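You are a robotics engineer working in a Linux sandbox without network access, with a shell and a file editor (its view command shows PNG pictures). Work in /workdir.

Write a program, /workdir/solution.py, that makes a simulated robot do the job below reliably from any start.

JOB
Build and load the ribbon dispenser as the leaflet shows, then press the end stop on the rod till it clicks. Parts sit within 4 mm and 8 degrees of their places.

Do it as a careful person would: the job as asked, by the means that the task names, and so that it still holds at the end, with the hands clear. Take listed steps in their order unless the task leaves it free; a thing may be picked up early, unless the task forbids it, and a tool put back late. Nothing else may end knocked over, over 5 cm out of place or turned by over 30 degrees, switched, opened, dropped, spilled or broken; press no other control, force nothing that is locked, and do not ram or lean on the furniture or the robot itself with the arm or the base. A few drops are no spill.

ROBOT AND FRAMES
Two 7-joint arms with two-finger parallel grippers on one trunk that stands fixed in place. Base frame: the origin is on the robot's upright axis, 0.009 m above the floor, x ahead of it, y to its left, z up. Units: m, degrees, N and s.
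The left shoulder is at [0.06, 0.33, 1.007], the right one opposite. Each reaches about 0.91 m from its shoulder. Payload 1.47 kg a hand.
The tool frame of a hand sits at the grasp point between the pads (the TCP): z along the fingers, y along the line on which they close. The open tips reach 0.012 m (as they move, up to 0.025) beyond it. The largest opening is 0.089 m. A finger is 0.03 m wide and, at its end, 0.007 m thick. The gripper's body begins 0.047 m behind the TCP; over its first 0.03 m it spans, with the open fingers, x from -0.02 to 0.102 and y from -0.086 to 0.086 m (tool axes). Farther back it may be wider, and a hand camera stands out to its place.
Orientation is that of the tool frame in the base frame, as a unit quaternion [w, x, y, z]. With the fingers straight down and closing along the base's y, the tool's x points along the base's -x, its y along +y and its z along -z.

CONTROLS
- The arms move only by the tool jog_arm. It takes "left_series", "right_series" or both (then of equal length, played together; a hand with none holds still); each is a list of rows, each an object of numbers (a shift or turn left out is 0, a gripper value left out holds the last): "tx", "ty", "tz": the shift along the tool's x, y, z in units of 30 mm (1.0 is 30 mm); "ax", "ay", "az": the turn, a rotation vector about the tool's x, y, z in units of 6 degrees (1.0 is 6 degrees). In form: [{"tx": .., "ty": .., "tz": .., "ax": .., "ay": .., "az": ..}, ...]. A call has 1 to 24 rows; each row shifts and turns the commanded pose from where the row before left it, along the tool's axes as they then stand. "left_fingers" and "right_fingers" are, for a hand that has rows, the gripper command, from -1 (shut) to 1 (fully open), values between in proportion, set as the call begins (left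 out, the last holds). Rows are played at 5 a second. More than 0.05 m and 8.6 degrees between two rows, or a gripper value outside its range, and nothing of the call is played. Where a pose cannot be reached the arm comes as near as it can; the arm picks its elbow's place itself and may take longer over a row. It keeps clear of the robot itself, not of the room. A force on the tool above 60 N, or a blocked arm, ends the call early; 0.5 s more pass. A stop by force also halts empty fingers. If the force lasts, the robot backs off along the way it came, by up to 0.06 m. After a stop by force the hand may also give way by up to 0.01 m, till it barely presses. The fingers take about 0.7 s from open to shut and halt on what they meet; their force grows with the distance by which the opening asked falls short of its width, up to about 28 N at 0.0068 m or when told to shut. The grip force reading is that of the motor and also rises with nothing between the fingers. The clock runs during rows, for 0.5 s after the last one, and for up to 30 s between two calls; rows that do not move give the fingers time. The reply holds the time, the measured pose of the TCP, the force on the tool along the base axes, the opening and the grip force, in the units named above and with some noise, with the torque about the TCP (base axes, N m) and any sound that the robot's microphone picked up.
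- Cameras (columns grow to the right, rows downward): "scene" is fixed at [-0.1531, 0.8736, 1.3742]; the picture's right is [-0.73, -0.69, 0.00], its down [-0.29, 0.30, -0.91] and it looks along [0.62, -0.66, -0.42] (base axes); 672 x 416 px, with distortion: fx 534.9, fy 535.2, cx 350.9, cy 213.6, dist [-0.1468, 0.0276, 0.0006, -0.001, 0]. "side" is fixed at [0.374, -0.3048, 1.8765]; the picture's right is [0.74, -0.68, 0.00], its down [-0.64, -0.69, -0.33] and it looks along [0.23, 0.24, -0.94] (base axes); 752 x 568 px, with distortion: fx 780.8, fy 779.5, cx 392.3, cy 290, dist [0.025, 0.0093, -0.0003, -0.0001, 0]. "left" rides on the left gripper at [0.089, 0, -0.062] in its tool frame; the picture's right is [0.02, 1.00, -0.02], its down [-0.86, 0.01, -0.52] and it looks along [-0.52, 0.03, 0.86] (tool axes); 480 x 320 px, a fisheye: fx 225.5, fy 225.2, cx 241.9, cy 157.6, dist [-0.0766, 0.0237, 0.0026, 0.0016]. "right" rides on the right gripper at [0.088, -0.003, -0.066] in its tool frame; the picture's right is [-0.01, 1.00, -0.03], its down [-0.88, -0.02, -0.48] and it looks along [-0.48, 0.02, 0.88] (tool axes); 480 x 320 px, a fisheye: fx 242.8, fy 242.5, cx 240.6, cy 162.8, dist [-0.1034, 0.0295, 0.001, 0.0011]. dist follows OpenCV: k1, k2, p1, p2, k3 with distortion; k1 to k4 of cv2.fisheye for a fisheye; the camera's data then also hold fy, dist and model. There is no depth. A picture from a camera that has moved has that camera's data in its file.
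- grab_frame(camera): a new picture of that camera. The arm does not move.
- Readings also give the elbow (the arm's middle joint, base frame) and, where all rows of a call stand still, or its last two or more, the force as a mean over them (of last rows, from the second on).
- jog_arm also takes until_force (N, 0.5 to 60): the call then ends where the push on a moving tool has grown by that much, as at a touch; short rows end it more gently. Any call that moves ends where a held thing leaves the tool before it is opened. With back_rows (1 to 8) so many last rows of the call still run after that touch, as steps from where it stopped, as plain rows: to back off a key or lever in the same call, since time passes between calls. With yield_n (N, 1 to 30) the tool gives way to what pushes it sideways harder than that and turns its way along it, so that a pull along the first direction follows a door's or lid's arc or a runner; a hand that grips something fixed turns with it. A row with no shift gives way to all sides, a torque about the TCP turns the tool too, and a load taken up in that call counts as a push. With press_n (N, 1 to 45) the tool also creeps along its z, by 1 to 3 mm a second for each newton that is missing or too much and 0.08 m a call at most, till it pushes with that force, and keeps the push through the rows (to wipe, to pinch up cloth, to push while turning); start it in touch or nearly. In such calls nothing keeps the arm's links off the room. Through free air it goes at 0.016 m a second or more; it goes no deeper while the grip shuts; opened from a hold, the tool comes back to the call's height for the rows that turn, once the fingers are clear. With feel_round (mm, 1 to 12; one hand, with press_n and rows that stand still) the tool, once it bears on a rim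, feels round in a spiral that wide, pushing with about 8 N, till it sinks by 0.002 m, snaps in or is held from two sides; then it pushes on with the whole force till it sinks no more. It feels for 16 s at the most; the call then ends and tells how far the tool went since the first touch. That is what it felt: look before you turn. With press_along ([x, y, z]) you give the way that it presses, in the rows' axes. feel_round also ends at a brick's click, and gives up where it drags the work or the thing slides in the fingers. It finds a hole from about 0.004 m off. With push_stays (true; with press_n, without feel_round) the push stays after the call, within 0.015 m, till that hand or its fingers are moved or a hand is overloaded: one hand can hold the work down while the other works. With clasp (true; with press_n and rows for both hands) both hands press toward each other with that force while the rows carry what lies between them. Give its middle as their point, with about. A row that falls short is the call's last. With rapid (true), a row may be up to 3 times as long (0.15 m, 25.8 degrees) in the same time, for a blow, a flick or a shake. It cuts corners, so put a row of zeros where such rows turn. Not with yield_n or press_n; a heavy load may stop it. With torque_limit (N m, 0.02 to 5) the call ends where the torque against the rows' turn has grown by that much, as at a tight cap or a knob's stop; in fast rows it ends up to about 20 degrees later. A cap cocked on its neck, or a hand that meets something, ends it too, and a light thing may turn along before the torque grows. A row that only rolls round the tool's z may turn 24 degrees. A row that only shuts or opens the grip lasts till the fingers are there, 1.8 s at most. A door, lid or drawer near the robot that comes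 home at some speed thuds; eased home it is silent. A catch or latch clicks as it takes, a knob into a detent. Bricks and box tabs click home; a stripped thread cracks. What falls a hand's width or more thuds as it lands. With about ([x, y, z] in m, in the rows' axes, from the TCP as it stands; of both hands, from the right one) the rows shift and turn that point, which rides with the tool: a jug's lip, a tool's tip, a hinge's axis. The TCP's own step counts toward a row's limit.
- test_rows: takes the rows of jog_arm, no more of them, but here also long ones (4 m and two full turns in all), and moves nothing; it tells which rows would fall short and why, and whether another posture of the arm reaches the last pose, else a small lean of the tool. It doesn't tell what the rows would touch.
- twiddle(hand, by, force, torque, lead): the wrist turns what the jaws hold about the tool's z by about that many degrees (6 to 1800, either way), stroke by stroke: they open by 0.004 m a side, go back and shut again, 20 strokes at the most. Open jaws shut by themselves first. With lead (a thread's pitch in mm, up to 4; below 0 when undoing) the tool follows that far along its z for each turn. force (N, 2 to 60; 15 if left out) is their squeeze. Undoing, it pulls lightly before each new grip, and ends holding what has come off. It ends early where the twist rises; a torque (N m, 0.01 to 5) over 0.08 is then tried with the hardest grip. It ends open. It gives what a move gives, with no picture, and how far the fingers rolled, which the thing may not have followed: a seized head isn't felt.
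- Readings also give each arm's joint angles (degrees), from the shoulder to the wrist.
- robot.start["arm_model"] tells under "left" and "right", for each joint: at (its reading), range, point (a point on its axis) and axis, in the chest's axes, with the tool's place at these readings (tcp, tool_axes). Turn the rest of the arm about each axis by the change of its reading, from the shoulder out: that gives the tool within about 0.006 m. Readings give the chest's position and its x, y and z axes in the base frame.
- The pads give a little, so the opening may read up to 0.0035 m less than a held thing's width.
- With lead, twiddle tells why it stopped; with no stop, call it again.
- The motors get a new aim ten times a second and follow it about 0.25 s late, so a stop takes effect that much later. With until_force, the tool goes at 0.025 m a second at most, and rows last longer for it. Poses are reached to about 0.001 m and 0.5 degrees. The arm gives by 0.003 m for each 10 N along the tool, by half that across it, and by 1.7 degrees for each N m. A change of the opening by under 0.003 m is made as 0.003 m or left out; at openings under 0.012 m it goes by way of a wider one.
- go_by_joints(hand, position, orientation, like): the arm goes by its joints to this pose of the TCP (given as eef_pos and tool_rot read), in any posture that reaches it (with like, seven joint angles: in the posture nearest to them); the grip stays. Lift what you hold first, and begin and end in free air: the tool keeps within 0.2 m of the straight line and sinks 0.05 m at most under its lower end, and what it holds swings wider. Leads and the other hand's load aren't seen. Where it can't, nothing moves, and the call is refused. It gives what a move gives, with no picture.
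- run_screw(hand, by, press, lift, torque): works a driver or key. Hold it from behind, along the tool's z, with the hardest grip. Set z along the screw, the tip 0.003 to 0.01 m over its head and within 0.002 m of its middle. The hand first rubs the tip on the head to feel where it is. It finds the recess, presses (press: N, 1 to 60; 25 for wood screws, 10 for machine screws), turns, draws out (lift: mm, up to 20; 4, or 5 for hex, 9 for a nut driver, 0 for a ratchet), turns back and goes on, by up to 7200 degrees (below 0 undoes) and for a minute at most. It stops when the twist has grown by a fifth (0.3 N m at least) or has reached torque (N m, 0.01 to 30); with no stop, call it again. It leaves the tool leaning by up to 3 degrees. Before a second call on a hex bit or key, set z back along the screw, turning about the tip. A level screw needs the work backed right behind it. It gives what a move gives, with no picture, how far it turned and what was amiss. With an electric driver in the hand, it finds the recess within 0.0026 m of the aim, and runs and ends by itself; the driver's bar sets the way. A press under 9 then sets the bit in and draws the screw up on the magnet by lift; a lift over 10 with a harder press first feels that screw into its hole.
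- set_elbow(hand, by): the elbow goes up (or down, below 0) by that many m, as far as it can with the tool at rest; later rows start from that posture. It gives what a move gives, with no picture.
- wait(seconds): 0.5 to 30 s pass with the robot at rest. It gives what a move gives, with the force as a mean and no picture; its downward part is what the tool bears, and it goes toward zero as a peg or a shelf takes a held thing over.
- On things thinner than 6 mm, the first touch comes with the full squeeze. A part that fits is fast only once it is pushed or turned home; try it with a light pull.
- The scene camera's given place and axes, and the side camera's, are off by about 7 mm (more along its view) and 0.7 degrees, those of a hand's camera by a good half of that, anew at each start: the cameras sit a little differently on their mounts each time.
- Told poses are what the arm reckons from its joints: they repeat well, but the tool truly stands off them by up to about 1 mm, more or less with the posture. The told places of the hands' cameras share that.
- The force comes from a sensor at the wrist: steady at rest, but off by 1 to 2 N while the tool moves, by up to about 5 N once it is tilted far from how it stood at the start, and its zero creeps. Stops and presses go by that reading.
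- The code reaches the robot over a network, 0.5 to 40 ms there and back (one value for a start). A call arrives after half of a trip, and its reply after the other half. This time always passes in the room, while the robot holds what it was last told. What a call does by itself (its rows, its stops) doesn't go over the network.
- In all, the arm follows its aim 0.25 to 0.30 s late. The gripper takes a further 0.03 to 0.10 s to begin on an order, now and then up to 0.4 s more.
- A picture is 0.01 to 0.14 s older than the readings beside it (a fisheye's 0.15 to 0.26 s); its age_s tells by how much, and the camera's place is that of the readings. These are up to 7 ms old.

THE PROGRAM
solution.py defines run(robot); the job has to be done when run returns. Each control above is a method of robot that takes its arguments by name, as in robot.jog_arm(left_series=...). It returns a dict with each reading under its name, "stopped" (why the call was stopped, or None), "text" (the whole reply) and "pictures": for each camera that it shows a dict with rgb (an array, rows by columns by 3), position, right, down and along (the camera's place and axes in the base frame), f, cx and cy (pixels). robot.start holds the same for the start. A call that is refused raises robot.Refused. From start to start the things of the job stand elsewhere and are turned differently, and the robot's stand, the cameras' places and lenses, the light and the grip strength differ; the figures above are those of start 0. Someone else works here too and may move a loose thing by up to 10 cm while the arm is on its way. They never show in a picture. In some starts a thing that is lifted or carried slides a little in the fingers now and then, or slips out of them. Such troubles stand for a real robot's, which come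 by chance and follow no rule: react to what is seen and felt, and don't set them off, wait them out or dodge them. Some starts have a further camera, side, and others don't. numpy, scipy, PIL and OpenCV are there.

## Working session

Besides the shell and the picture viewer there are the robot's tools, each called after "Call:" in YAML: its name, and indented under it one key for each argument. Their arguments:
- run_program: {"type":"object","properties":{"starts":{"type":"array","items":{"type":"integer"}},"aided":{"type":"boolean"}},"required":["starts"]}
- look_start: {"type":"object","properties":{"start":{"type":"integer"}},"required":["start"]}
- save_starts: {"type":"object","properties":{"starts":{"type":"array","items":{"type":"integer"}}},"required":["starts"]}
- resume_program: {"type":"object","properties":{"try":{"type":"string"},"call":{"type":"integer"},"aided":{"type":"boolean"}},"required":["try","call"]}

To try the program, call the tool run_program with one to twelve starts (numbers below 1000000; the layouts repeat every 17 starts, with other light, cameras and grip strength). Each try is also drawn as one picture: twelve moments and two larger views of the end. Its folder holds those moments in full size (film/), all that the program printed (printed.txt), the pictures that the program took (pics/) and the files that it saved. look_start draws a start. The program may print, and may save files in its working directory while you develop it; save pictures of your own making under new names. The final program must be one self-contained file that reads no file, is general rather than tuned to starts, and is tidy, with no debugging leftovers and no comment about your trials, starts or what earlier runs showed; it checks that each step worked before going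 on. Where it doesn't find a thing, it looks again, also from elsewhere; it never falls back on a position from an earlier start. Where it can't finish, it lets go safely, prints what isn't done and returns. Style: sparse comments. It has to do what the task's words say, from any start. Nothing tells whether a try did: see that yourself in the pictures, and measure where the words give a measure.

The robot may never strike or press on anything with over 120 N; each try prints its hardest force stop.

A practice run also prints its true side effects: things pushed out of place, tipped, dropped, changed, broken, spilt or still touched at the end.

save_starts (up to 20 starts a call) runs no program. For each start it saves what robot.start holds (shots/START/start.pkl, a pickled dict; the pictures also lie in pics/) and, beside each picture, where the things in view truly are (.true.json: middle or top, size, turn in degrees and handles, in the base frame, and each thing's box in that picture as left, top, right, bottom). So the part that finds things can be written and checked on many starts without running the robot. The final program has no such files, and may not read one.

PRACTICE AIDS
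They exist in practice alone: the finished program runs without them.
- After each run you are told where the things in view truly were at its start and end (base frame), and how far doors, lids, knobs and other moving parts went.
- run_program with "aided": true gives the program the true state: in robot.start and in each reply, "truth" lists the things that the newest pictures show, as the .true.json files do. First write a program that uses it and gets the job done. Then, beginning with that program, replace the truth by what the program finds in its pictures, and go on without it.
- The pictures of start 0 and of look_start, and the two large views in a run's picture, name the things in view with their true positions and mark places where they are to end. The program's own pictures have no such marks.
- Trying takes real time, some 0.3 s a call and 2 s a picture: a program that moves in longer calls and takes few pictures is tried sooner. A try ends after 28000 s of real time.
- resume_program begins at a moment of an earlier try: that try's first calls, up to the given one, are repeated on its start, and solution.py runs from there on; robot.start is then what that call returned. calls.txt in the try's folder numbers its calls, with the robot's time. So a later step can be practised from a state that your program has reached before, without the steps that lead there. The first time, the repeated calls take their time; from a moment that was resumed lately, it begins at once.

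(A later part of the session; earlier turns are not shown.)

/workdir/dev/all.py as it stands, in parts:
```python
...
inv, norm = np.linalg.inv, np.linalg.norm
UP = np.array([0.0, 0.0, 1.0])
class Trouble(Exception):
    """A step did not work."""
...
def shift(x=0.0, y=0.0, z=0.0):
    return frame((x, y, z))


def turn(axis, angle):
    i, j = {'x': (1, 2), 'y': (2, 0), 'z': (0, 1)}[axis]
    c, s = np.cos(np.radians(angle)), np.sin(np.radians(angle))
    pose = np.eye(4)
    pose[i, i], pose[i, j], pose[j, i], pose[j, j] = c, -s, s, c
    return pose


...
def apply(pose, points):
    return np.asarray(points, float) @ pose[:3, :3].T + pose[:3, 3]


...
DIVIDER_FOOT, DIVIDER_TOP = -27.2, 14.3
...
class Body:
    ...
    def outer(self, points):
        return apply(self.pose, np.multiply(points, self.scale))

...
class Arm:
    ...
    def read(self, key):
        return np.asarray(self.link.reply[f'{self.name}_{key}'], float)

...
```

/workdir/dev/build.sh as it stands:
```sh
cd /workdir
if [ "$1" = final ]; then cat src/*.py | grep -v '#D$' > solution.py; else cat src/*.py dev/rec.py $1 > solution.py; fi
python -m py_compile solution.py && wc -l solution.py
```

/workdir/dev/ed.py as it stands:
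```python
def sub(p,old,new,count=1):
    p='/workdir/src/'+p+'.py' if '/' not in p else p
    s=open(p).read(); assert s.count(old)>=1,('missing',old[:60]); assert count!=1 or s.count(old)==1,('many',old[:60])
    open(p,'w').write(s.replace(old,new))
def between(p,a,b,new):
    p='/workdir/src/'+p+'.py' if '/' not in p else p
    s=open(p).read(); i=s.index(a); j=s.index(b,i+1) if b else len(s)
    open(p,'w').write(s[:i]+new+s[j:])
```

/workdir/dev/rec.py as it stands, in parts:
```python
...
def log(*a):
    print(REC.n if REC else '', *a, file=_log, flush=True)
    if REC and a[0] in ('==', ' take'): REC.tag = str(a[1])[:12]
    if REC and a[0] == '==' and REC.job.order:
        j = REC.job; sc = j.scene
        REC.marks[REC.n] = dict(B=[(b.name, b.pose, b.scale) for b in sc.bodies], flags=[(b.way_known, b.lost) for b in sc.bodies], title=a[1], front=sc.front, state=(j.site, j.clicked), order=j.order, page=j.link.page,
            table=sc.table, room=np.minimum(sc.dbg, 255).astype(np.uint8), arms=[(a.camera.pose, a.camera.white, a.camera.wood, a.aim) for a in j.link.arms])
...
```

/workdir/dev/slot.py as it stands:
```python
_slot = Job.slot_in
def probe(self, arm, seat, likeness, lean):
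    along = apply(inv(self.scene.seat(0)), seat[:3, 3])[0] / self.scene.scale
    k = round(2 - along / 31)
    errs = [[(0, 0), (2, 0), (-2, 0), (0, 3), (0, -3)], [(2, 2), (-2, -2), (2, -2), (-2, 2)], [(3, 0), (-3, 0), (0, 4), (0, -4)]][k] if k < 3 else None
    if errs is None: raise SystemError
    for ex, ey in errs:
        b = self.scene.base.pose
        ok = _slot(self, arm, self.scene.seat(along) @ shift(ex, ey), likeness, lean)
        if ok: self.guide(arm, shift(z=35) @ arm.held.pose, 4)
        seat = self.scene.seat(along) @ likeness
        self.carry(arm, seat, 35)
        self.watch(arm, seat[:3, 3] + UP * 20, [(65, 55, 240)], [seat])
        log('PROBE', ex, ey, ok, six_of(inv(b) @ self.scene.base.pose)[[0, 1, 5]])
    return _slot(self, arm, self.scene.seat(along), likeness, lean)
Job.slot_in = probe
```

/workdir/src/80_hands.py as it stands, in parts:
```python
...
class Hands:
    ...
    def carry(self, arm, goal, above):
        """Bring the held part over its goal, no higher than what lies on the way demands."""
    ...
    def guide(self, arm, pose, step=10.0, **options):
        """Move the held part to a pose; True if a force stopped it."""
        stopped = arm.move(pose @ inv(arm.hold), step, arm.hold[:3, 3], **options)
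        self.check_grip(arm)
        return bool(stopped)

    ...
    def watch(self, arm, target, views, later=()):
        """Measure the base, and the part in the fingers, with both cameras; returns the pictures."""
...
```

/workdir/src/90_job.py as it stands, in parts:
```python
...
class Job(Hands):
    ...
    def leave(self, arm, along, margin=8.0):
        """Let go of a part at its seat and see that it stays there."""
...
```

Call:
run_program:
  starts: [0,6,3]
  aided: true

```text
start 0: the program ran to its end; ended at 711 s after 519 calls; force stops 0; side effects: ribbon divider4 is still touched; picture: runs/020_start0/film.png
truly, at the start (base frame, m): dispenser base middle [0.705, 0.038, 0.738], turned -153.0 degrees; green ribbon reel middle [0.593, 0.262, 0.741], turned 32.0 degrees; orange ribbon reel middle [0.652, 0.359, 0.741], turned 26.0 degrees; purple ribbon reel middle [0.565, 0.305, 0.74], turned -72.0 degrees; red ribbon reel middle [0.679, 0.316, 0.742], turned 83.0 degrees; blue ribbon reel middle [0.706, 0.273, 0.742], turned 88.0 degrees; yellow ribbon reel middle [0.62, 0.218, 0.74], turned -41.0 degrees; divider middle [0.771, -0.167, 0.735], turned 80.0 degrees; divider middle [0.758, -0.224, 0.735], turned 87.0 degrees; divider middle [0.761, -0.268, 0.735], turned 95.0 degrees; divider middle [0.748, -0.293, 0.735], turned 80.0 degrees; divider middle [0.731, -0.352, 0.735], turned 79.0 degrees; dispenser rod middle [0.682, -0.238, 0.73], turned -56.0 degrees; end stop middle [0.644, -0.166, 0.727], turned -10.0 degrees; reel tray middle [0.636, 0.289, 0.721], turned -58.0 degrees
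truly, at the end (base frame, m): dispenser base middle [0.596, 0.01, 0.738], turned -92.0 degrees; green ribbon reel middle [0.593, 0.262, 0.741], turned 32.0 degrees; orange ribbon reel middle [0.652, 0.359, 0.741], turned 26.0 degrees; purple ribbon reel middle [0.565, 0.305, 0.74], turned -72.0 degrees; red ribbon reel middle [0.679, 0.316, 0.742], turned 83.0 degrees; blue ribbon reel middle [0.706, 0.273, 0.742], turned 88.0 degrees; yellow ribbon reel middle [0.62, 0.218, 0.74], turned -41.0 degrees; divider middle [0.595, -0.049, 0.742], turned 88.0 degrees; divider middle [0.596, -0.019, 0.742], turned 88.0 degrees; divider middle [0.597, 0.01, 0.742], turned 88.0 degrees; divider middle [0.596, 0.04, 0.784], turned 88.0 degrees; divider middle [0.731, -0.352, 0.735], turned 79.0 degrees; dispenser rod middle [0.683, -0.237, 0.73], turned 174.0 degrees; end stop middle [0.644, -0.166, 0.727], turned -10.0 degrees; reel tray middle [0.636, 0.289, 0.721], turned -58.0 degrees; divider tray middle [0.696, -0.24, 0.72], turned -100.0 degrees
CRASH

start 6: the program ran to its end; ended at 599 s after 431 calls; force stops 0; side effects: ribbon divider1 is still touched; picture: runs/020_start6/film.png
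truly, at the start (base frame, m): dispenser base middle [0.729, 0.123, 0.741], turned 110.0 degrees; red ribbon reel middle [0.711, 0.452, 0.745], turned 92.0 degrees; orange ribbon reel middle [0.728, 0.309, 0.744], turned -124.0 degrees; yellow ribbon reel middle [0.759, 0.349, 0.745], turned 141.0 degrees; green ribbon reel middle [0.679, 0.412, 0.745], turned 146.0 degrees; purple ribbon reel middle [0.791, 0.389, 0.744], turned -143.0 degrees; blue ribbon reel middle [0.648, 0.372, 0.745], turned 85.0 degrees; divider middle [0.677, -0.128, 0.739], turned 97.0 degrees; divider middle [0.675, -0.151, 0.739], turned 89.0 degrees; divider middle [0.688, -0.227, 0.739], turned 93.0 degrees; divider middle [0.691, -0.255, 0.739], turned 97.0 degrees; divider middle [0.695, -0.316, 0.739], turned 84.0 degrees; dispenser rod middle [0.606, -0.226, 0.73], turned 94.0 degrees; end stop middle [0.555, -0.163, 0.731], turned -173.0 degrees; reel tray middle [0.719, 0.38, 0.725], turned -128.0 degrees
truly, at the end (base frame, m): dispenser base middle [0.615, 0.018, 0.741], turned -91.0 degrees; red ribbon reel middle [0.711, 0.452, 0.745], turned 92.0 degrees; orange ribbon reel middle [0.728, 0.309, 0.744], turned -124.0 degrees; yellow ribbon reel middle [0.759, 0.349, 0.745], turned 141.0 degrees; green ribbon reel middle [0.679, 0.412, 0.745], turned 146.0 degrees; purple ribbon reel middle [0.791, 0.389, 0.744], turned -143.0 degrees; blue ribbon reel middle [0.648, 0.372, 0.745], turned 85.0 degrees; divider middle [0.616, 0.047, 0.802], turned 89.0 degrees; divider middle [0.675, -0.151, 0.739], turned 89.0 degrees; divider middle [0.613, -0.041, 0.746], turned 89.0 degrees; divider middle [0.614, -0.012, 0.746], turned 89.0 degrees; divider middle [0.616, 0.018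, 0.746], turned 89.0 degrees; dispenser rod middle [0.606, -0.225, 0.73], turned 93.0 degrees; end stop middle [0.555, -0.163, 0.731], turned -173.0 degrees; divider tray middle [0.627, -0.219, 0.724], turned -83.0 degrees; reel tray middle [0.719, 0.38, 0.725], turned -128.0 degrees
CRASH

start 3: the program ran to its end; ended at 1074 s after 789 calls; force stops 0; side effects: ribbon divider5 is still touched; picture: runs/020_start3/film.png
truly, at the start (base frame, m): dispenser base middle [0.661, 0.165, 0.749], turned -27.0 degrees; red ribbon reel middle [0.694, 0.415, 0.752], turned 84.0 degrees; orange ribbon reel middle [0.704, 0.313, 0.753], turned -175.0 degrees; green ribbon reel middle [0.699, 0.364, 0.753], turned 118.0 degrees; purple ribbon reel middle [0.597, 0.353, 0.754], turned -88.0 degrees; blue ribbon reel middle [0.592, 0.404, 0.753], turned -77.0 degrees; yellow ribbon reel middle [0.602, 0.302, 0.753], turned -175.0 degrees; divider middle [0.733, -0.127, 0.747], turned 85.0 degrees; divider middle [0.732, -0.173, 0.747], turned 85.0 degrees; divider middle [0.728, -0.215, 0.747], turned 83.0 degrees; divider middle [0.716, -0.248, 0.747], turned 75.0 degrees; divider middle [0.713, -0.298, 0.747], turned 97.0 degrees; dispenser rod middle [0.658, -0.224, 0.742], turned -16.0 degrees; end stop middle [0.611, -0.156, 0.739], turned 175.0 degrees; reel tray middle [0.648, 0.358, 0.733], turned -84.0 degrees
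truly, at the end (base frame, m): dispenser base middle [0.604, -0.007, 0.749], turned -107.0 degrees; red ribbon reel middle [0.694, 0.415, 0.752], turned 84.0 degrees; orange ribbon reel middle [0.704, 0.313, 0.753], turned -175.0 degrees; green ribbon reel middle [0.699, 0.364, 0.753], turned 118.0 degrees; purple ribbon reel middle [0.597, 0.353, 0.754], turned -88.0 degrees; blue ribbon reel middle [0.592, 0.404, 0.753], turned -77.0 degrees; yellow ribbon reel middle [0.602, 0.302, 0.753], turned -175.0 degrees; divider middle [0.535, 0.122, 0.751], turned 120.0 degrees; divider middle [0.586, -0.064, 0.754], turned 73.0 degrees; divider middle [0.595, -0.035, 0.754], turned 73.0 degrees; divider middle [0.605, -0.007, 0.754], turned 73.0 degrees; divider middle [0.613, 0.022, 0.812], turned 74.0 degrees; dispenser rod middle [0.658, -0.24, 0.742], turned -1.0 degrees; end stop middle [0.608, -0.173, 0.739], turned 178.0 degrees; reel tray middle [0.648, 0.358, 0.733], turned -84.0 degrees; divider tray middle [0.672, -0.241, 0.732], turned -91.0 degrees
CRASH
```

```bash
cd /workdir; for r in 0 6 3; do echo == $r; grep -E "slot|PROBE" runs/020_start$r/log.txt | sed 's/  */ /g; s/\[ /[/g; s/ \]/]/g' | awk '/slot/{if(s)print s; s=$1" "$3" "$4} /PROBE/{$1="";$2="";print s $0; s=""}' | cut -c1-100; done
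```

```text
== 0
138 15.1 13.9  0 0 False [0.9 1.2 0.5]
152 13.2 -1.2  2 0 True [6.1 -1.5 0.5]
166 15.3 -0.9  -2 0 True [2.3 -1.7 -0.]
182 13.8 -0.8  0 3 True [4.7 0.5 0.2]
196 18.4 15.5  0 -3 False [-0.2 -0.1 0.]
212 14.7 13.1
226 15.1 -0.5  0 0 True [-1.8 -1.4 -0.2]
242 15.8 -0.6  2 0 True [0.8 -1.9 -0.4]
256 14.7 -0.6  -2 0 True [-2.8 -1.1 0.]
270 13.8 15.2  0 3 False [0.1 -0.8 -0.5]
286 15.6 14.1  0 -3 False [0.1 -2.5 -1.4]
300 14.0 -0.6
336 13.9 -0.7  2 2 True [5.9 0. 0.2]
350 15.7 14.9  -2 -2 False [2. -3.7 -2.4]
366 12.8 10.7  2 -2 False [1.6 -3.8 -0.8]
382 14.2 15.0  -2 2 False [0.4 -0.1 -0.1]
396 14.9 -0.7
430 13.1 13.5  3 0 False [0.5 -1.7 0.8]
444 14.3 15.1  -3 0 False [-0.3 -0.9 0.6]
460 14.0 15.2  0 4 False [0.1 0.1 -0.]
476 14.6 -0.7  0 -4 True [3.7 -2.5 0.1]
490 13.3 -0.9
== 6
142 14.9 -0.5  0 0 True [3.3 -0.8 0.1]
156 14.6 -0.2  2 0 True [4.9 -1. 0.1]
172 15.3 -1.1  -2 0 True [1.5 -0.2 0.1]
188 13.9 15.1  0 3 False [-0. -0.1 -0.2]
202 15.2 15.5  0 -3 False [1.4 0.1 0.2]
216 14.0 -0.6
250 13.8 -1.0  2 2 True [6.6 2. -0.1]
264 14.6 15.4  -2 -2 False [1.8 0.2 -0.1]
280 14.4 15.4  2 -2 False [2. -1.4 -0.4]
294 13.8 17.5  -2 2 False [0.2 -0.9 -0.5]
310 13.7 -0.9
343 13.7 -0.9  3 0 True [5.7 -0.9 -0.]
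357 15.5 -0.9  -3 0 True [0.5 -1. 0.]
373 13.9 -1.0  0 4 True [3.7 3. -0.]
387 16.5 15.0  0 -4 False [2.1 -4.8 -0.5]
403 14.8 -0.8
== 3
141 13.6 15.5  0 0 False [2.8 1. -1.]
155 13.5 -0.3  2 0 True [5. -0. 0.3]
171 13.9 15.6  -2 0 False [4. 0.2 -1.5]
187 14.2 15.6  0 3 False [4.2 2. -0.5]
203 14.8 -1.0  0 -3 True [2.8 -3.1 0.2]
219 13.6 15.5
235 13.6 15.5  0 0 False [-2. -0.1 -0.9]
251 14.5 -0.5  2 0 True [0.5 -0.2 0.5]
267 13.9 15.7  -2 0 False [-2.6 -0.3 -1.2]
281 13.6 6.5  0 3 False [-4.4 5. 0.6]
297 16.5 17.9  0 -3 False [-1. 0. -0.1]
313 14.1 15.4
327 15.0 -0.8  0 0 True [3.8 -1.3 0.4]
343 14.5 -0.6  2 0 True [5.3 -2.7 -0.2]
359 15.8 -0.6  -2 0 True [1.3 -2.5 -0.]
375 14.0 15.0  0 3 False [3.1 1.2 -1.4]
389 16.4 -0.4  0 -3 True [0.3 -2. -0.1]
405 13.6 14.9
419 13.1 6.3  0 0 False [-2.6 2.7 -1.7]
435 19.2 19.7
479 15.4 -0.6  0 0 True [2.4 -0.7 0.3]
493 13.9 5.3  2 0 False [2.2 6.3 -0.5]
507 13.6 14.6  -2 0 False [3.5 0.1 -2.]
523 13.8 15.0  0 3 False [3.7 1.4 -0.8]
539 15.4 -0.8  0 -3 True [2.4 -2.8 -0.]
555 15.6 -0.5
589 13.7 -0.9  2 2 True [5. 1.1 0.2]
603 15.5 9.2  -2 -2 False [0.8 -0.2 -1.5]
619 14.3 8.3  2 -2 False [4.3 0.4 -0.3]
635 14.2 14.9  -2 2 False [1. -0.5 -2.1]
651 15.5 -0.7
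683 13.3 -0.7  3 0 True [6.9 -1.1 0.4]
697 15.1 -1.2  -3 0 True [0.7 -1.1 0.1]
713 13.9 15.0  0 4 False [-0.1 2. 0.6]
728 14.6 -1.0  0 -4 True [3.6 -3.8 0.1]
742 14.9 -0.9
```

```bash
cd /workdir; cat > /tmp/e4.py <<'EOF'
exec(open('/workdir/dev/ed.py').read())
between('90_job','        for lean, aside in','    def load_reel','''        for lean in (15, -15, 15, -15):
            seat = scene.seat(along) @ likeness
            self.carry(arm, seat, 35)
            seen = self.watch(arm, seat[:3, 3] + UP * 20, [(65, 55, 240)], [seat])
            if seen and self.slot_in(arm, scene.seat(along), likeness, lean):
                return self.leave(arm, along)
        raise Trouble('the divider did not go into its slot')

    def slot_in(self, arm, seat, likeness, lean):
        """Feel for the room between the side walls, draw the leaning divider into the slot, right it and push."""
        foot, way = DIVIDER_FOOT * self.scene.scale, np.sign(lean)

        def pose(x, y, height, lean=0):
            return seat @ shift(x * way, y, foot + height) @ turn('y', lean) @ shift(z=-foot) @ likeness

        def height():
            return apply(inv(seat), arm.held.outer((0, 0, DIVIDER_FOOT)))[2] - foot

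        def touch(y):
            self.guide(arm, pose(-2.5, y, 22, lean))
            self.guide(arm, pose(-2.5, y, 11, lean), 1, until_force=2.5)
            level = height()
            log('  touch', y, round(level, 1), apply(inv(seat), arm.held.outer((0, 0, DIVIDER_FOOT)))[:2], arm.read('torque') @ seat[:3, 0] * 1000, arm.read('contact_force'))  #D
            return level

        self.guide(arm, pose(0, 0, max(height(), 30)))
        across, levels = np.array([-2.5, -0.5, 1.5]), []
        for y in across:
            levels.append(touch(y))
            self.guide(arm, pose(-2.5, y, 23, lean))
        y = 1.15 * across[levels < min(levels) + 1.1].mean()
        level = touch(y)
        self.guide(arm, pose(4.5, y, level - 1.5, lean), 1.5)
        self.guide(arm, pose(4.5, y, level - 3.5), 1.5)
        self.guide(arm, pose(4.5, y, -4), 3, until_force=8)
        log('  slot', round(level, 1), round(height(), 1), round(y, 1), np.array(levels))  #D
        if height() < 2.5:
            return True
        self.guide(arm, shift(z=35 - height()) @ arm.held.pose, 5)
        return False

''')
EOF
python /tmp/e4.py; sed -i 's/errs = .*/errs = [[(0, 0), (2, 0), (-2, 0), (0, 2), (0, -2)], [(1.5, 1.5), (-1.5, -1.5), (1.5, -1.5), (-1.5, 1.5)]][k] if k < 2 else None/; s/    for ex, ey in errs:/    for ex, ey in errs * (lean > 0):/' dev/slot.py; bash dev/build.sh dev/slot.py
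```

```text
2119 solution.py
```

Call:
run_program:
  starts: [0,3]
  aided: true

```text
start 0: the program ran to its end; ended at 566 s after 413 calls; force stops 0; side effects: ribbon divider3 is still touched; picture: runs/021_start0/film.png
truly, at the start (base frame, m): dispenser base middle [0.705, 0.038, 0.738], turned -153.0 degrees; green ribbon reel middle [0.593, 0.262, 0.741], turned 32.0 degrees; orange ribbon reel middle [0.652, 0.359, 0.741], turned 26.0 degrees; purple ribbon reel middle [0.565, 0.305, 0.74], turned -72.0 degrees; red ribbon reel middle [0.679, 0.316, 0.742], turned 83.0 degrees; blue ribbon reel middle [0.706, 0.273, 0.742], turned 88.0 degrees; yellow ribbon reel middle [0.62, 0.218, 0.74], turned -41.0 degrees; divider middle [0.771, -0.167, 0.735], turned 80.0 degrees; divider middle [0.758, -0.224, 0.735], turned 87.0 degrees; divider middle [0.761, -0.268, 0.735], turned 95.0 degrees; divider middle [0.748, -0.293, 0.735], turned 80.0 degrees; divider middle [0.731, -0.352, 0.735], turned 79.0 degrees; dispenser rod middle [0.682, -0.238, 0.73], turned -56.0 degrees; end stop middle [0.644, -0.166, 0.727], turned -10.0 degrees; reel tray middle [0.636, 0.289, 0.721], turned -58.0 degrees
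truly, at the end (base frame, m): dispenser base middle [0.609, 0.006, 0.738], turned -93.0 degrees; green ribbon reel middle [0.593, 0.262, 0.741], turned 32.0 degrees; orange ribbon reel middle [0.652, 0.359, 0.741], turned 26.0 degrees; purple ribbon reel middle [0.565, 0.305, 0.74], turned -72.0 degrees; red ribbon reel middle [0.679, 0.316, 0.742], turned 83.0 degrees; blue ribbon reel middle [0.706, 0.273, 0.742], turned 88.0 degrees; yellow ribbon reel middle [0.62, 0.218, 0.74], turned -41.0 degrees; divider middle [0.607, -0.054, 0.742], turned 88.0 degrees; divider middle [0.609, -0.024, 0.742], turned 87.0 degrees; divider middle [0.609, 0.007, 0.799], turned 88.0 degrees; divider middle [0.748, -0.293, 0.735], turned 80.0 degrees; divider middle [0.731, -0.352, 0.735], turned 79.0 degrees; dispenser rod middle [0.683, -0.238, 0.73], turned 174.0 degrees; end stop middle [0.644, -0.166, 0.727], turned -10.0 degrees; reel tray middle [0.636, 0.289, 0.721], turned -58.0 degrees; divider tray middle [0.696, -0.24, 0.72], turned -100.0 degrees
CRASH

start 3: the program ran to its end; ended at 602 s after 435 calls; force stops 0; side effects: ribbon divider3 is still touched; picture: runs/021_start3/film.png
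truly, at the start (base frame, m): dispenser base middle [0.661, 0.165, 0.749], turned -27.0 degrees; red ribbon reel middle [0.694, 0.415, 0.752], turned 84.0 degrees; orange ribbon reel middle [0.704, 0.313, 0.753], turned -175.0 degrees; green ribbon reel middle [0.699, 0.364, 0.753], turned 118.0 degrees; purple ribbon reel middle [0.597, 0.353, 0.754], turned -88.0 degrees; blue ribbon reel middle [0.592, 0.404, 0.753], turned -77.0 degrees; yellow ribbon reel middle [0.602, 0.302, 0.753], turned -175.0 degrees; divider middle [0.733, -0.127, 0.747], turned 85.0 degrees; divider middle [0.732, -0.173, 0.747], turned 85.0 degrees; divider middle [0.728, -0.215, 0.747], turned 83.0 degrees; divider middle [0.716, -0.248, 0.747], turned 75.0 degrees; divider middle [0.713, -0.298, 0.747], turned 97.0 degrees; dispenser rod middle [0.658, -0.224, 0.742], turned -16.0 degrees; end stop middle [0.611, -0.156, 0.739], turned 175.0 degrees; reel tray middle [0.648, 0.358, 0.733], turned -84.0 degrees
truly, at the end (base frame, m): dispenser base middle [0.603, 0.044, 0.749], turned -86.0 degrees; red ribbon reel middle [0.694, 0.415, 0.752], turned 84.0 degrees; orange ribbon reel middle [0.704, 0.313, 0.753], turned -175.0 degrees; green ribbon reel middle [0.699, 0.364, 0.753], turned 118.0 degrees; purple ribbon reel middle [0.597, 0.353, 0.754], turned -88.0 degrees; blue ribbon reel middle [0.592, 0.404, 0.753], turned -77.0 degrees; yellow ribbon reel middle [0.602, 0.302, 0.753], turned -175.0 degrees; divider middle [0.607, -0.016, 0.754], turned 94.0 degrees; divider middle [0.606, 0.014, 0.754], turned 94.0 degrees; divider middle [0.604, 0.044, 0.811], turned 94.0 degrees; divider middle [0.716, -0.248, 0.747], turned 75.0 degrees; divider middle [0.713, -0.298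, 0.747], turned 97.0 degrees; dispenser rod middle [0.658, -0.224, 0.742], turned -14.0 degrees; end stop middle [0.611, -0.156, 0.739], turned 175.0 degrees; reel tray middle [0.648, 0.358, 0.733], turned -84.0 degrees; divider tray middle [0.672, -0.225, 0.732], turned -94.0 degrees
CRASH
```

```bash
cd /workdir; for r in 0 3; do echo == $r; grep -E "slot|PROBE" runs/021_start$r/log.txt | sed 's/  */ /g; s/\[ /[/g; s/ \]/]/g' | awk '/slot/{if(s)print s; $2="";s=$0} /PROBE/{$1="";$2="";print s $0; s=""}' | cut -c1-100; done; grep touch runs/021_start3/log.txt | head -8 | sed 's/  */ /g' | cut -c1-90
```

```text
== 0
147  15.4 -0.5 -0.6 [18.2 15.3 19.4]  0 0 True [4.3 -1.1 -0.5]
168  17.4 2.1 1.7 [21.2 21.2 17.4]  2 0 True [5.7 0.2 -0.1]
191  15.9 -0.8 1.7 [18.8 18.6 15.9]  -2 0 True [1.4 -0.5 -0.3]
214  15.6 -0.6 -0.6 [18.8 15.4 18.6]  0 2 True [2.9 -1.3 -0.6]
236  15.0 15.3 1.7 [18.6 18.4 15.]  0 -2 False [1.2 -0.8 0.2]
259  15.3 -0.6 -0.6 [18.8 15.4 18.6]
297  15.4 15.5 -2.9 [14.9 17.6 18.8]  1.5 1.5 False [0. -0.6 -0.3]
318  15.7 -1.0 1.7 [18.6 18.7 15.4]  -1.5 -1.5 True [0.8 -1.3 -0.4]
341  14.9 -0.7 1.7 [18.4 18.4 14.8]  1.5 -1.5 True [4.9 -1.6 -0.2]
363  15.1 -0.9 -2.9 [15. 17.6 18.7]  -1.5 1.5 True [4.4 -1.5 -0.3]
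386  14.8 -0.9 1.7 [18.2 18.2 14.9]
== 3
144  15.6 -0.4 0.6 [18.9 15.5 15.4]  0 0 True [3.5 -0.2 0.]
165  14.6 -0.9 1.7 [18.7 18.3 14.5]  2 0 True [4.9 0.1 0.3]
188  15.9 -1.0 1.7 [18.4 18.2 15.9]  -2 0 True [0.1 0.2 0.2]
211  18.5 16.0 -1.7 [15.5 15.5 18.7]  0 2 False [1.6 1. 0.8]
233  14.8 -0.8 1.7 [18.7 18.5 15.]  0 -2 True [3.9 0.3 0.5]
256  15.2 -0.7 -0.6 [18.6 15.5 18.6]
296  18.6 16.0 -2.9 [14.7 18.4 18.4]  1.5 1.5 False [1.8 0.5 0.3]
317  15.9 -0.9 1.7 [18.1 18.5 16.2]  -1.5 -1.5 True [0.7 -0.3 0.2]
338  15.4 -0.9 1.7 [18.5 18.7 15.2]  1.5 -1.5 True [3.3 -0.1 0.2]
361  16.0 -0.9 -0.6 [18.6 16. 18.6]  -1.5 1.5 True [-0.5 1.3 0.2]
384  18.6 16.4 -0.6 [18.8 16. 18.8]
405  15.0 -0.7 -0.6 [18.6 15.2 18.7]
132 touch -2.5 18.9 [-2.4 -2.4] 139.87069017321687 [-1.1 0.2 0.6]
135 touch -0.5 15.5 [-2.9 -0.2] 189.7421999958784 [-1.2 0.2 1. ]
138 touch 1.5 15.4 [-3. 1.4] 179.82764761239613 [-1.4 -0.1 0.5]
141 touch 0.575 15.6 [-3.1 0.5] 209.95540921245046 [-1.4 -0.2 0.5]
153 touch -2.5 18.7 [-3.8 -3.7] 139.71635842432045 [-1.2 0.1 0.8]
156 touch -0.5 18.3 [-3.5 -1.8] 149.90431072223313 [-1.1 0.1 0.5]
159 touch 1.5 14.5 [-3.7 0.4] 169.81005826217836 [-1.5 0.1 0.4]
162 touch 1.7249999999999999 14.6 [-4. 0.9] 239.90331600227867 [-1.4 0.1 0.3]
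```

```bash
cd /workdir; cat > /tmp/e5.py <<'EOF'
exec(open('/workdir/dev/ed.py').read())
between('90_job','        def touch(y):','    def load_reel','''        def touch(y):
            self.guide(arm, pose(-3.5, y, 23, lean))
            self.guide(arm, pose(-3.5, y, 11, lean), 1, until_force=2.5)
            return height()

        self.guide(arm, pose(-2, 4, max(height(), 30)))
        wall = touch(4)
        for y in (0, 1.5, -1.5, -3, 3, -0.7, 0.7):
            self.guide(arm, shift(z=4) @ arm.held.pose)
            if (level := touch(y)) < wall - 1.9:
                for x, sink, leaning in ((0, 2, lean), (4.5, 2.2, lean), (4.5, 4, 0)):
                    self.guide(arm, pose(x, y, level - sink, leaning), 1.5)
                self.guide(arm, pose(4.5, y, level - 20), 3, until_force=8)
                break
        log('  slot', round(wall, 1), round(level, 1), round(height(), 1), y)  #D
        if height() < wall - 16.5:
            return True
        self.guide(arm, shift(z=35 - height()) @ arm.held.pose, 5)
        return False

''')
EOF
python /tmp/e5.py; bash dev/build.sh
cat > dev/sum.sh <<'EOF'
# sum.sh RUNPREFIX: one-line-per-event summary
for d in /workdir/runs/$1_*; do echo "## $(basename $d) $(tail -1 $d/log.txt)"; grep -E "TROUBLE|LOST" $d/log.txt | sed 's/array//g; s/  */ /g; s/TROUBLE the//; s/ is not in the fingers/ gone/' | grep -v LOST | cut -c1-60 | tr '\n' ';' | cut -c1-${W:-420}; echo; done
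EOF
```

```text
2100 solution.py
```

Call:
run_program:
  starts: [3,5,7,9,10,11,12,15]
  aided: true

```text
start 3: the program ran to its end; ended at 880 s after 634 calls; force stops 0; side effects: none; picture: runs/022_start3/film.png
truly, at the start (base frame, m): dispenser base middle [0.661, 0.165, 0.749], turned -27.0 degrees; red ribbon reel middle [0.694, 0.415, 0.752], turned 84.0 degrees; orange ribbon reel middle [0.704, 0.313, 0.753], turned -175.0 degrees; green ribbon reel middle [0.699, 0.364, 0.753], turned 118.0 degrees; purple ribbon reel middle [0.597, 0.353, 0.754], turned -88.0 degrees; blue ribbon reel middle [0.592, 0.404, 0.753], turned -77.0 degrees; yellow ribbon reel middle [0.602, 0.302, 0.753], turned -175.0 degrees; divider middle [0.733, -0.127, 0.747], turned 85.0 degrees; divider middle [0.732, -0.173, 0.747], turned 85.0 degrees; divider middle [0.728, -0.215, 0.747], turned 83.0 degrees; divider middle [0.716, -0.248, 0.747], turned 75.0 degrees; divider middle [0.713, -0.298, 0.747], turned 97.0 degrees; dispenser rod middle [0.658, -0.224, 0.742], turned -16.0 degrees; end stop middle [0.611, -0.156, 0.739], turned 175.0 degrees; reel tray middle [0.648, 0.358, 0.733], turned -84.0 degrees
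truly, at the end (base frame, m): dispenser base middle [0.623, 0.045, 0.749], turned -88.0 degrees; red ribbon reel middle [0.621, 0.12, 0.76], turned -178.0 degrees; orange ribbon reel middle [0.622, 0.091, 0.76], turned 2.0 degrees; green ribbon reel middle [0.623, 0.06, 0.76], turned -178.0 degrees; purple ribbon reel middle [0.624, 0.031, 0.759], turned -178.0 degrees; blue ribbon reel middle [0.625, 0.0, 0.759], turned 2.0 degrees; yellow ribbon reel middle [0.625, -0.03, 0.759], turned 2.0 degrees; divider middle [0.625, -0.015, 0.754], turned 92.0 degrees; divider middle [0.624, 0.016, 0.754], turned 92.0 degrees; divider middle [0.623, 0.046, 0.754], turned 92.0 degrees; divider middle [0.622, 0.075, 0.754], turned 92.0 degrees; divider middle [0.622, 0.105, 0.754], turned 92.0 degrees; dispenser rod middle [0.623, 0.038, 0.76], turned 2.0 degrees; end stop middle [0.619, 0.153, 0.76], turned -178.0 degrees; reel tray middle [0.648, 0.358, 0.733], turned -84.0 degrees; divider tray middle [0.671, -0.225, 0.732], turned -94.0 degrees

start 5: the program ran to its end; ended at 1189 s after 850 calls; force stops 0; side effects: none; picture: runs/022_start5/film.png
truly, at the start (base frame, m): dispenser base middle [0.683, 0.142, 0.755], turned -16.0 degrees; yellow ribbon reel middle [0.681, 0.347, 0.759], turned -106.0 degrees; orange ribbon reel middle [0.768, 0.266, 0.759], turned -111.0 degrees; green ribbon reel middle [0.783, 0.317, 0.758], turned 56.0 degrees; purple ribbon reel middle [0.666, 0.296, 0.758], turned 72.0 degrees; red ribbon reel middle [0.697, 0.398, 0.759], turned 22.0 degrees; blue ribbon reel middle [0.799, 0.368, 0.759], turned -133.0 degrees; divider middle [0.711, -0.192, 0.753], turned 67.0 degrees; divider middle [0.68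, -0.252, 0.753], turned 64.0 degrees; divider middle [0.676, -0.274, 0.753], turned 67.0 degrees; divider middle [0.649, -0.328, 0.753], turned 76.0 degrees; divider middle [0.62, -0.372, 0.753], turned 79.0 degrees; dispenser rod middle [0.605, -0.244, 0.748], turned -82.0 degrees; end stop middle [0.582, -0.161, 0.745], turned 157.0 degrees
truly, at the end (base frame, m): dispenser base middle [0.625, 0.043, 0.755], turned -92.0 degrees; yellow ribbon reel middle [0.627, 0.123, 0.765], turned -2.0 degrees; orange ribbon reel middle [0.626, 0.092, 0.765], turned 178.0 degrees; green ribbon reel middle [0.625, 0.061, 0.765], turned 178.0 degrees; purple ribbon reel middle [0.624, 0.027, 0.765], turned -2.0 degrees; red ribbon reel middle [0.623, -0.004, 0.765], turned -2.0 degrees; blue ribbon reel middle [0.622, -0.035, 0.765], turned 178.0 degrees; divider middle [0.623, -0.019, 0.76], turned 88.0 degrees; divider middle [0.627, 0.105, 0.76], turned -92.0 degrees; divider middle [0.626, 0.074, 0.76], turned 88.0 degrees; divider middle [0.624, 0.012, 0.76], turned 88.0 degrees; divider middle [0.625, 0.043, 0.76], turned 88.0 degrees; dispenser rod middle [0.624, 0.035, 0.766], turned -2.0 degrees; end stop middle [0.628, 0.155, 0.766], turned 178.0 degrees; divider tray middle [0.618, -0.25, 0.737], turned -113.0 degrees; reel tray middle [0.732, 0.332, 0.738], turned -107.0 degrees

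start 7: the program ran to its end; ended at 1728 s after 1097 calls; force stops 0; side effects: ribbon tray1 was pushed out of place; picture: runs/022_start7/film.png
truly, at the start (base frame, m): dispenser base middle [0.705, 0.093, 0.741], turned 9.0 degrees; blue ribbon reel middle [0.571, 0.263, 0.745], turned 11.0 degrees; orange ribbon reel middle [0.653, 0.394, 0.744], turned -175.0 degrees; purple ribbon reel middle [0.563, 0.367, 0.745], turned 4.0 degrees; yellow ribbon reel middle [0.567, 0.315, 0.744], turned 111.0 degrees; red ribbon reel middle [0.675, 0.271, 0.745], turned -49.0 degrees; green ribbon reel middle [0.671, 0.323, 0.745], turned 12.0 degrees; divider middle [0.715, -0.103, 0.738], turned 115.0 degrees; divider middle [0.741, -0.143, 0.738], turned 114.0 degrees; divider middle [0.744, -0.19, 0.738], turned 121.0 degrees; divider middle [0.76, -0.221, 0.738], turned 109.0 degrees; divider middle [0.801, -0.294, 0.738], turned 105.0 degrees; dispenser rod middle [0.696, -0.229, 0.733], turned -36.0 degrees; end stop middle [0.62, -0.192, 0.73], turned -155.0 degrees; reel tray middle [0.619, 0.319, 0.724], turned -85.0 degrees
truly, at the end (base frame, m): dispenser base middle [0.598, 0.044, 0.741], turned -92.0 degrees; blue ribbon reel middle [0.567, 0.429, 0.745], turned 168.0 degrees; orange ribbon reel middle [0.675, 0.534, 0.744], turned -14.0 degrees; purple ribbon reel middle [0.588, 0.531, 0.745], turned 168.0 degrees; yellow ribbon reel middle [0.577, 0.479, 0.744], turned -85.0 degrees; red ribbon reel middle [0.669, 0.404, 0.744], turned 96.0 degrees; green ribbon reel middle [0.679, 0.458, 0.745], turned -12.0 degrees; divider middle [0.596, -0.017, 0.745], turned 88.0 degrees; divider middle [0.597, 0.013, 0.745],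 turned 88.0 degrees; divider middle [0.599, 0.044, 0.745], turned 87.0 degrees; divider middle [0.697, -0.002, 0.716], turned 67.0 degrees; divider middle [0.6, 0.074, 0.745], turned 88.0 degrees; dispenser rod middle [0.696, -0.229, 0.733], turned -31.0 degrees; end stop middle [0.62, -0.192, 0.73], turned -155.0 degrees; reel tray middle [0.628, 0.468, 0.724], turned -102.0 degrees; divider tray middle [0.709, -0.223, 0.723], turned -64.0 degrees
Not done: fitting divider 5, loading the blue reel, loading the orange reel, loading the purple reel, loading the yellow reel, loading the red reel, loading the green reel, checking the dispenser, threading the rod, putting on the end stop, pressing the end stop home. Last trouble: the divider could not be brought within reach.

start 9: the program ran to its end; ended at 983 s after 690 calls; force stops 0; side effects: none; picture: runs/022_start9/film.png
truly, at the start (base frame, m): dispenser base middle [0.72, -0.142, 0.752], turned 143.0 degrees; red ribbon reel middle [0.768, 0.133, 0.756], turned 156.0 degrees; orange ribbon reel middle [0.791, 0.032, 0.755], turned -144.0 degrees; yellow ribbon reel middle [0.664, 0.122, 0.755], turned -40.0 degrees; green ribbon reel middle [0.69, 0.009, 0.756], turned 12.0 degrees; purple ribbon reel middle [0.679, 0.06, 0.756], turned 12.0 degrees; blue ribbon reel middle [0.78, 0.083, 0.756], turned 13.0 degrees; divider middle [0.695, -0.453, 0.75], turned 56.0 degrees; divider middle [0.674, -0.513, 0.75], turned 56.0 degrees; divider middle [0.65, -0.549, 0.75], turned 56.0 degrees; divider middle [0.63, -0.573, 0.75], turned 55.0 degrees; divider middle [0.606, -0.599, 0.75], turned 61.0 degrees; dispenser rod middle [0.587, -0.508, 0.745], turned 162.0 degrees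; end stop middle [0.58, -0.425, 0.742], turned 148.0 degrees; note card middle [0.592, 0.752, 0.765], turned -9.0 degrees; powdered card middle [0.702, 0.719, 0.765], turned -18.0 degrees
truly, at the end (base frame, m): dispenser base middle [0.621, -0.181, 0.752], turned -91.0 degrees; red ribbon reel middle [0.622, -0.108, 0.762], turned 179.0 degrees; orange ribbon reel middle [0.622, -0.136, 0.762], turned 179.0 degrees; yellow ribbon reel middle [0.622, -0.165, 0.762], turned -1.0 degrees; green ribbon reel middle [0.621, -0.197, 0.762], turned 179.0 degrees; purple ribbon reel middle [0.621, -0.227, 0.762], turned 179.0 degrees; blue ribbon reel middle [0.621, -0.258, 0.763], turned 179.0 degrees; divider middle [0.621, -0.242, 0.757], turned 89.0 degrees; divider middle [0.621, -0.211, 0.757], turned 89.0 degrees; divider middle [0.622, -0.181, 0.757], turned 89.0 degrees; divider middle [0.621, -0.151, 0.757], turned 89.0 degrees; divider middle [0.622, -0.121, 0.757], turned 89.0 degrees; dispenser rod middle [0.621, -0.188, 0.763], turned 0.0 degrees; end stop middle [0.622, -0.072, 0.763], turned 180.0 degrees; divider tray middle [0.599, -0.516, 0.735], turned -124.0 degrees; note card middle [0.592, 0.752, 0.765], turned -9.0 degrees

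start 10: the program ran to its end; ended at 141 s after 90 calls; force stops 0; side effects: none; picture: runs/022_start10/film.png
truly, at the start (base frame, m): dispenser base middle [0.657, 0.296, 0.745], turned -174.0 degrees; yellow ribbon reel middle [0.527, 0.536, 0.749], turned 176.0 degrees; orange ribbon reel middle [0.621, 0.466, 0.749], turned 170.0 degrees; green ribbon reel middle [0.517, 0.461, 0.748], turned -12.0 degrees; purple ribbon reel middle [0.64, 0.569, 0.748], turned 146.0 degrees; red ribbon reel middle [0.63, 0.517, 0.749], turned 170.0 degrees; blue ribbon reel middle [0.536, 0.588, 0.749], turned 169.0 degrees; divider middle [0.725, 0.097, 0.742], turned 104.0 degrees; divider middle [0.751, 0.041, 0.742], turned 91.0 degrees; divider middle [0.76, 0.017, 0.742], turned 89.0 degrees; divider middle [0.758, -0.028, 0.742], turned 99.0 degrees; divider middle [0.743, -0.109, 0.742], turned 76.0 degrees; dispenser rod middle [0.676, -0.005, 0.737], turned -59.0 degrees; end stop middle [0.622, 0.06, 0.734], turned -178.0 degrees; reel tray middle [0.579, 0.527, 0.728], turned -100.0 degrees
truly, at the end (base frame, m): dispenser base middle [0.657, 0.296, 0.745], turned -174.0 degrees; yellow ribbon reel middle [0.527, 0.536, 0.749], turned 176.0 degrees; orange ribbon reel middle [0.621, 0.466, 0.749], turned 170.0 degrees; green ribbon reel middle [0.517, 0.461, 0.748], turned -12.0 degrees; purple ribbon reel middle [0.64, 0.569, 0.748], turned 146.0 degrees; red ribbon reel middle [0.63, 0.517, 0.749], turned 170.0 degrees; blue ribbon reel middle [0.536, 0.588, 0.749], turned 169.0 degrees; divider middle [0.725, 0.097, 0.742], turned 104.0 degrees; divider middle [0.751, 0.041, 0.742], turned 91.0 degrees; divider middle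 [0.76, 0.017, 0.742], turned 89.0 degrees; divider middle [0.758, -0.028, 0.742], turned 99.0 degrees; divider middle [0.743, -0.109, 0.742], turned 76.0 degrees; dispenser rod middle [0.676, -0.005, 0.737], turned -59.0 degrees; end stop middle [0.622, 0.06, 0.734], turned -178.0 degrees; reel tray middle [0.579, 0.527, 0.728], turned -100.0 degrees
Not done: setting the base, fitting divider 1, fitting divider 2, fitting divider 3, fitting divider 4, fitting divider 5, loading the yellow reel, loading the orange reel, loading the green reel, loading the purple reel, loading the red reel, loading the blue reel, checking the dispenser, threading the rod, putting on the end stop, pressing the end stop home. Last trouble: no place was found for the base.

start 11: the program ran to its end; ended at 900 s after 671 calls; force stops 0; side effects: none; picture: runs/022_start11/film.png
truly, at the start (base frame, m): dispenser base middle [0.713, -0.028, 0.748], turned -5.0 degrees; green ribbon reel middle [0.777, 0.24, 0.752], turned 41.0 degrees; orange ribbon reel middle [0.657, 0.231, 0.752], turned -93.0 degrees; blue ribbon reel middle [0.756, 0.19, 0.752], turned -93.0 degrees; purple ribbon reel middle [0.736, 0.14, 0.751], turned -117.0 degrees; red ribbon reel middle [0.636, 0.181, 0.752], turned 87.0 degrees; yellow ribbon reel middle [0.677, 0.281, 0.752], turned 44.0 degrees; divider middle [0.723, -0.225, 0.746], turned 69.0 degrees; divider middle [0.697, -0.282, 0.746], turned 65.0 degrees; divider middle [0.678, -0.342, 0.746], turned 68.0 degrees; divider middle [0.659, -0.363, 0.746], turned 65.0 degrees; divider middle [0.612, -0.413, 0.746], turned 52.0 degrees; dispenser rod middle [0.607, -0.289, 0.74], turned -86.0 degrees; end stop middle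 [0.588, -0.204, 0.737], turned 153.0 degrees; divider tray middle [0.621, -0.295, 0.73], turned -115.0 degrees; reel tray middle [0.706, 0.211, 0.73], turned -112.0 degrees
truly, at the end (base frame, m): dispenser base middle [0.639, -0.026, 0.748], turned -90.0 degrees; green ribbon reel middle [0.639, 0.051, 0.758], turned -180.0 degrees; orange ribbon reel middle [0.639, 0.02, 0.759], turned -180.0 degrees; blue ribbon reel middle [0.639, -0.012, 0.758], turned -180.0 degrees; purple ribbon reel middle [0.639, -0.043, 0.758], turned 0.0 degrees; red ribbon reel middle [0.639, -0.073, 0.758], turned 0.0 degrees; yellow ribbon reel middle [0.639, -0.106, 0.759], turned 0.0 degrees; divider middle [0.64, -0.089, 0.752], turned 90.0 degrees; divider middle [0.64, -0.057, 0.752], turned 90.0 degrees; divider middle [0.64, -0.026, 0.752], turned 90.0 degrees; divider middle [0.639, 0.005, 0.752], turned 90.0 degrees; divider middle [0.639, 0.036, 0.752], turned 90.0 degrees; dispenser rod middle [0.638, -0.034, 0.759], turned 0.0 degrees; end stop middle [0.638, 0.086, 0.759], turned -180.0 degrees; divider tray middle [0.614, -0.297, 0.73], turned -119.0 degrees; reel tray middle [0.707, 0.211, 0.73], turned -112.0 degrees

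start 12: the program ran to its end; ended at 2474 s after 1687 calls; force stops 0; side effects: none; picture: runs/022_start12/film.png
truly, at the start (base frame, m): dispenser base middle [0.665, -0.235, 0.739], turned -167.0 degrees; red ribbon reel middle [0.686, 0.161, 0.741], turned -112.0 degrees; orange ribbon reel middle [0.782, 0.126, 0.742], turned 147.0 degrees; blue ribbon reel middle [0.65, 0.065, 0.741], turned -98.0 degrees; green ribbon reel middle [0.765, 0.077, 0.742], turned 160.0 degrees; yellow ribbon reel middle [0.747, 0.029, 0.741], turned 62.0 degrees; purple ribbon reel middle [0.668, 0.113, 0.743], turned -175.0 degrees; divider middle [0.637, -0.4, 0.736], turned 124.0 degrees; divider middle [0.667, -0.468, 0.736], turned 104.0 degrees; divider middle [0.676, -0.516, 0.736], turned 111.0 degrees; divider middle [0.678, -0.552, 0.736], turned 94.0 degrees; divider middle [0.699, -0.578, 0.736], turned 107.0 degrees; dispenser rod middle [0.602, -0.518, 0.731], turned 5.0 degrees; end stop middle [0.533, -0.471, 0.728], turned -162.0 degrees; reel tray middle [0.716, 0.095, 0.722], turned -110.0 degrees; divider tray middle [0.615, -0.514, 0.721], turned -73.0 degrees
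truly, at the end (base frame, m): dispenser base middle [0.63, -0.139, 0.739], turned -93.0 degrees; red ribbon reel middle [0.634, -0.068, 0.748], turned -3.0 degrees; orange ribbon reel middle [0.632, -0.098, 0.748], turned 177.0 degrees; blue ribbon reel middle [0.631, -0.126, 0.748], turned -3.0 degrees; green ribbon reel middle [0.629, -0.154, 0.748], turned -3.0 degrees; yellow ribbon reel middle [0.628, -0.186, 0.748], turned 177.0 degrees; purple ribbon reel middle [0.626, -0.217, 0.748], turned 177.0 degrees; divider middle [0.627, -0.199, 0.743], turned 87.0 degrees; divider middle [0.629, -0.169, 0.743], turned 87.0 degrees; divider middle [0.63, -0.139, 0.743], turned 87.0 degrees; divider middle [0.632, -0.109, 0.743], turned 87.0 degrees; divider middle [0.634, -0.079, 0.743], turned 87.0 degrees; dispenser rod middle [0.629, -0.146, 0.749], turned -3.0 degrees; end stop middle [0.635, -0.031, 0.749], turned 177.0 degrees; divider tray middle [0.616, -0.515, 0.721], turned -73.0 degrees; powdered card middle [0.569, 0.758, 0.752], turned -11.0 degrees

start 15: the program ran to its end; ended at 987 s after 669 calls; force stops 0; side effects: none; picture: runs/022_start15/film.png
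truly, at the start (base frame, m): dispenser base middle [0.735, -0.127, 0.757], turned -139.0 degrees; red ribbon reel middle [0.659, 0.046, 0.76], turned -96.0 degrees; orange ribbon reel middle [0.774, 0.146, 0.761], turned 48.0 degrees; yellow ribbon reel middle [0.667, 0.153, 0.76], turned -89.0 degrees; green ribbon reel middle [0.767, 0.038, 0.761], turned -8.0 degrees; purple ribbon reel middle [0.663, 0.1, 0.761], turned -7.0 degrees; blue ribbon reel middle [0.77, 0.092, 0.761], turned 57.0 degrees; divider middle [0.709, -0.392, 0.755], turned 57.0 degrees; divider middle [0.695, -0.457, 0.755], turned 71.0 degrees; divider middle [0.689, -0.486, 0.755], turned 67.0 degrees; divider middle [0.653, -0.557, 0.755], turned 59.0 degrees; divider middle [0.64, -0.599, 0.755], turned 63.0 degrees; dispenser rod middle [0.607, -0.473, 0.749], turned -79.0 degrees; end stop middle [0.578, -0.391, 0.746], turned 160.0 degrees; powdered card middle [0.586, 0.766, 0.769], turned -15.0 degrees; note card middle [0.474, 0.793, 0.769], turned -6.0 degrees
truly, at the end (base frame, m): dispenser base middle [0.622, -0.138, 0.757], turned -90.0 degrees; red ribbon reel middle [0.623, -0.061, 0.767], turned 0.0 degrees; orange ribbon reel middle [0.622, -0.091, 0.767], turned 180.0 degrees; yellow ribbon reel middle [0.622, -0.122, 0.767], turned 180.0 degrees; green ribbon reel middle [0.622, -0.153, 0.767], turned 180.0 degrees; purple ribbon reel middle [0.622, -0.184, 0.767], turned 180.0 degrees; blue ribbon reel middle [0.622, -0.218, 0.768], turned 180.0 degrees; divider middle [0.622, -0.201, 0.762], turned 90.0 degrees; divider middle [0.623, -0.169, 0.762], turned 90.0 degrees; divider middle [0.622, -0.138, 0.762], turned 90.0 degrees; divider middle [0.622,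 -0.107, 0.762], turned 90.0 degrees; divider middle [0.622, -0.076, 0.762], turned 90.0 degrees; dispenser rod middle [0.621, -0.145, 0.768], turned 180.0 degrees; end stop middle [0.622, -0.024, 0.768], turned 180.0 degrees; divider tray middle [0.621, -0.478, 0.739], turned -109.0 degrees; powdered card middle [0.586, 0.766, 0.769], turned -15.0 degrees
```

```bash
cd /workdir; bash dev/sum.sh 022
```

```text
## 022_start10 88 END False robot 142 real 172 cpu 32
84 TROUBLE no place was found for the base ;84 TROUBLE no place was found for the base ;84 TROUBLE no place was found for the base ;84 TROUBLE no place was found for the base ;84 TROUBLE no place was found for the base ;84 TROUBLE no place was found for the base ;84 TROUBLE no place was found for the base ;

## 022_start11 669 END True robot 900 real 1125 cpu 50
94  base gone ;

## 022_start12 1683 END True robot 2474 real 3188 cpu 222
713  end stop did not go onto the rod ;1087  end stop did not go onto the rod ;1357  end stop did not go onto the rod ;

## 022_start15 667 END True robot 987 real 1178 cpu 90

## 022_start3 632 END True robot 880 real 1098 cpu 60

## 022_start5 848 END True robot 1189 real 1318 cpu 80
239  fingers met something beside the divider ;264  fingers met something beside the divider ;289  fingers met something beside the divider ;314  fingers met something beside the divider ;341  fingers met something beside the divider ;725  stop gone ;

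## 022_start7 1093 END False robot 1728 real 1983 cpu 370
95  base gone ;352  right hand did not get to its pose ;574  divider could not be brought within reach ;660  divider could not be brought within reach ;746  divider could not be brought within reach ;834  divider could not be brought within reach ;919  divider could not be brought within reach ;1003  divider could not be brought within reach ;1091  divider could not be brought within reach ;

## 022_start9 688 END True robot 983 real 1225 cpu 69
```

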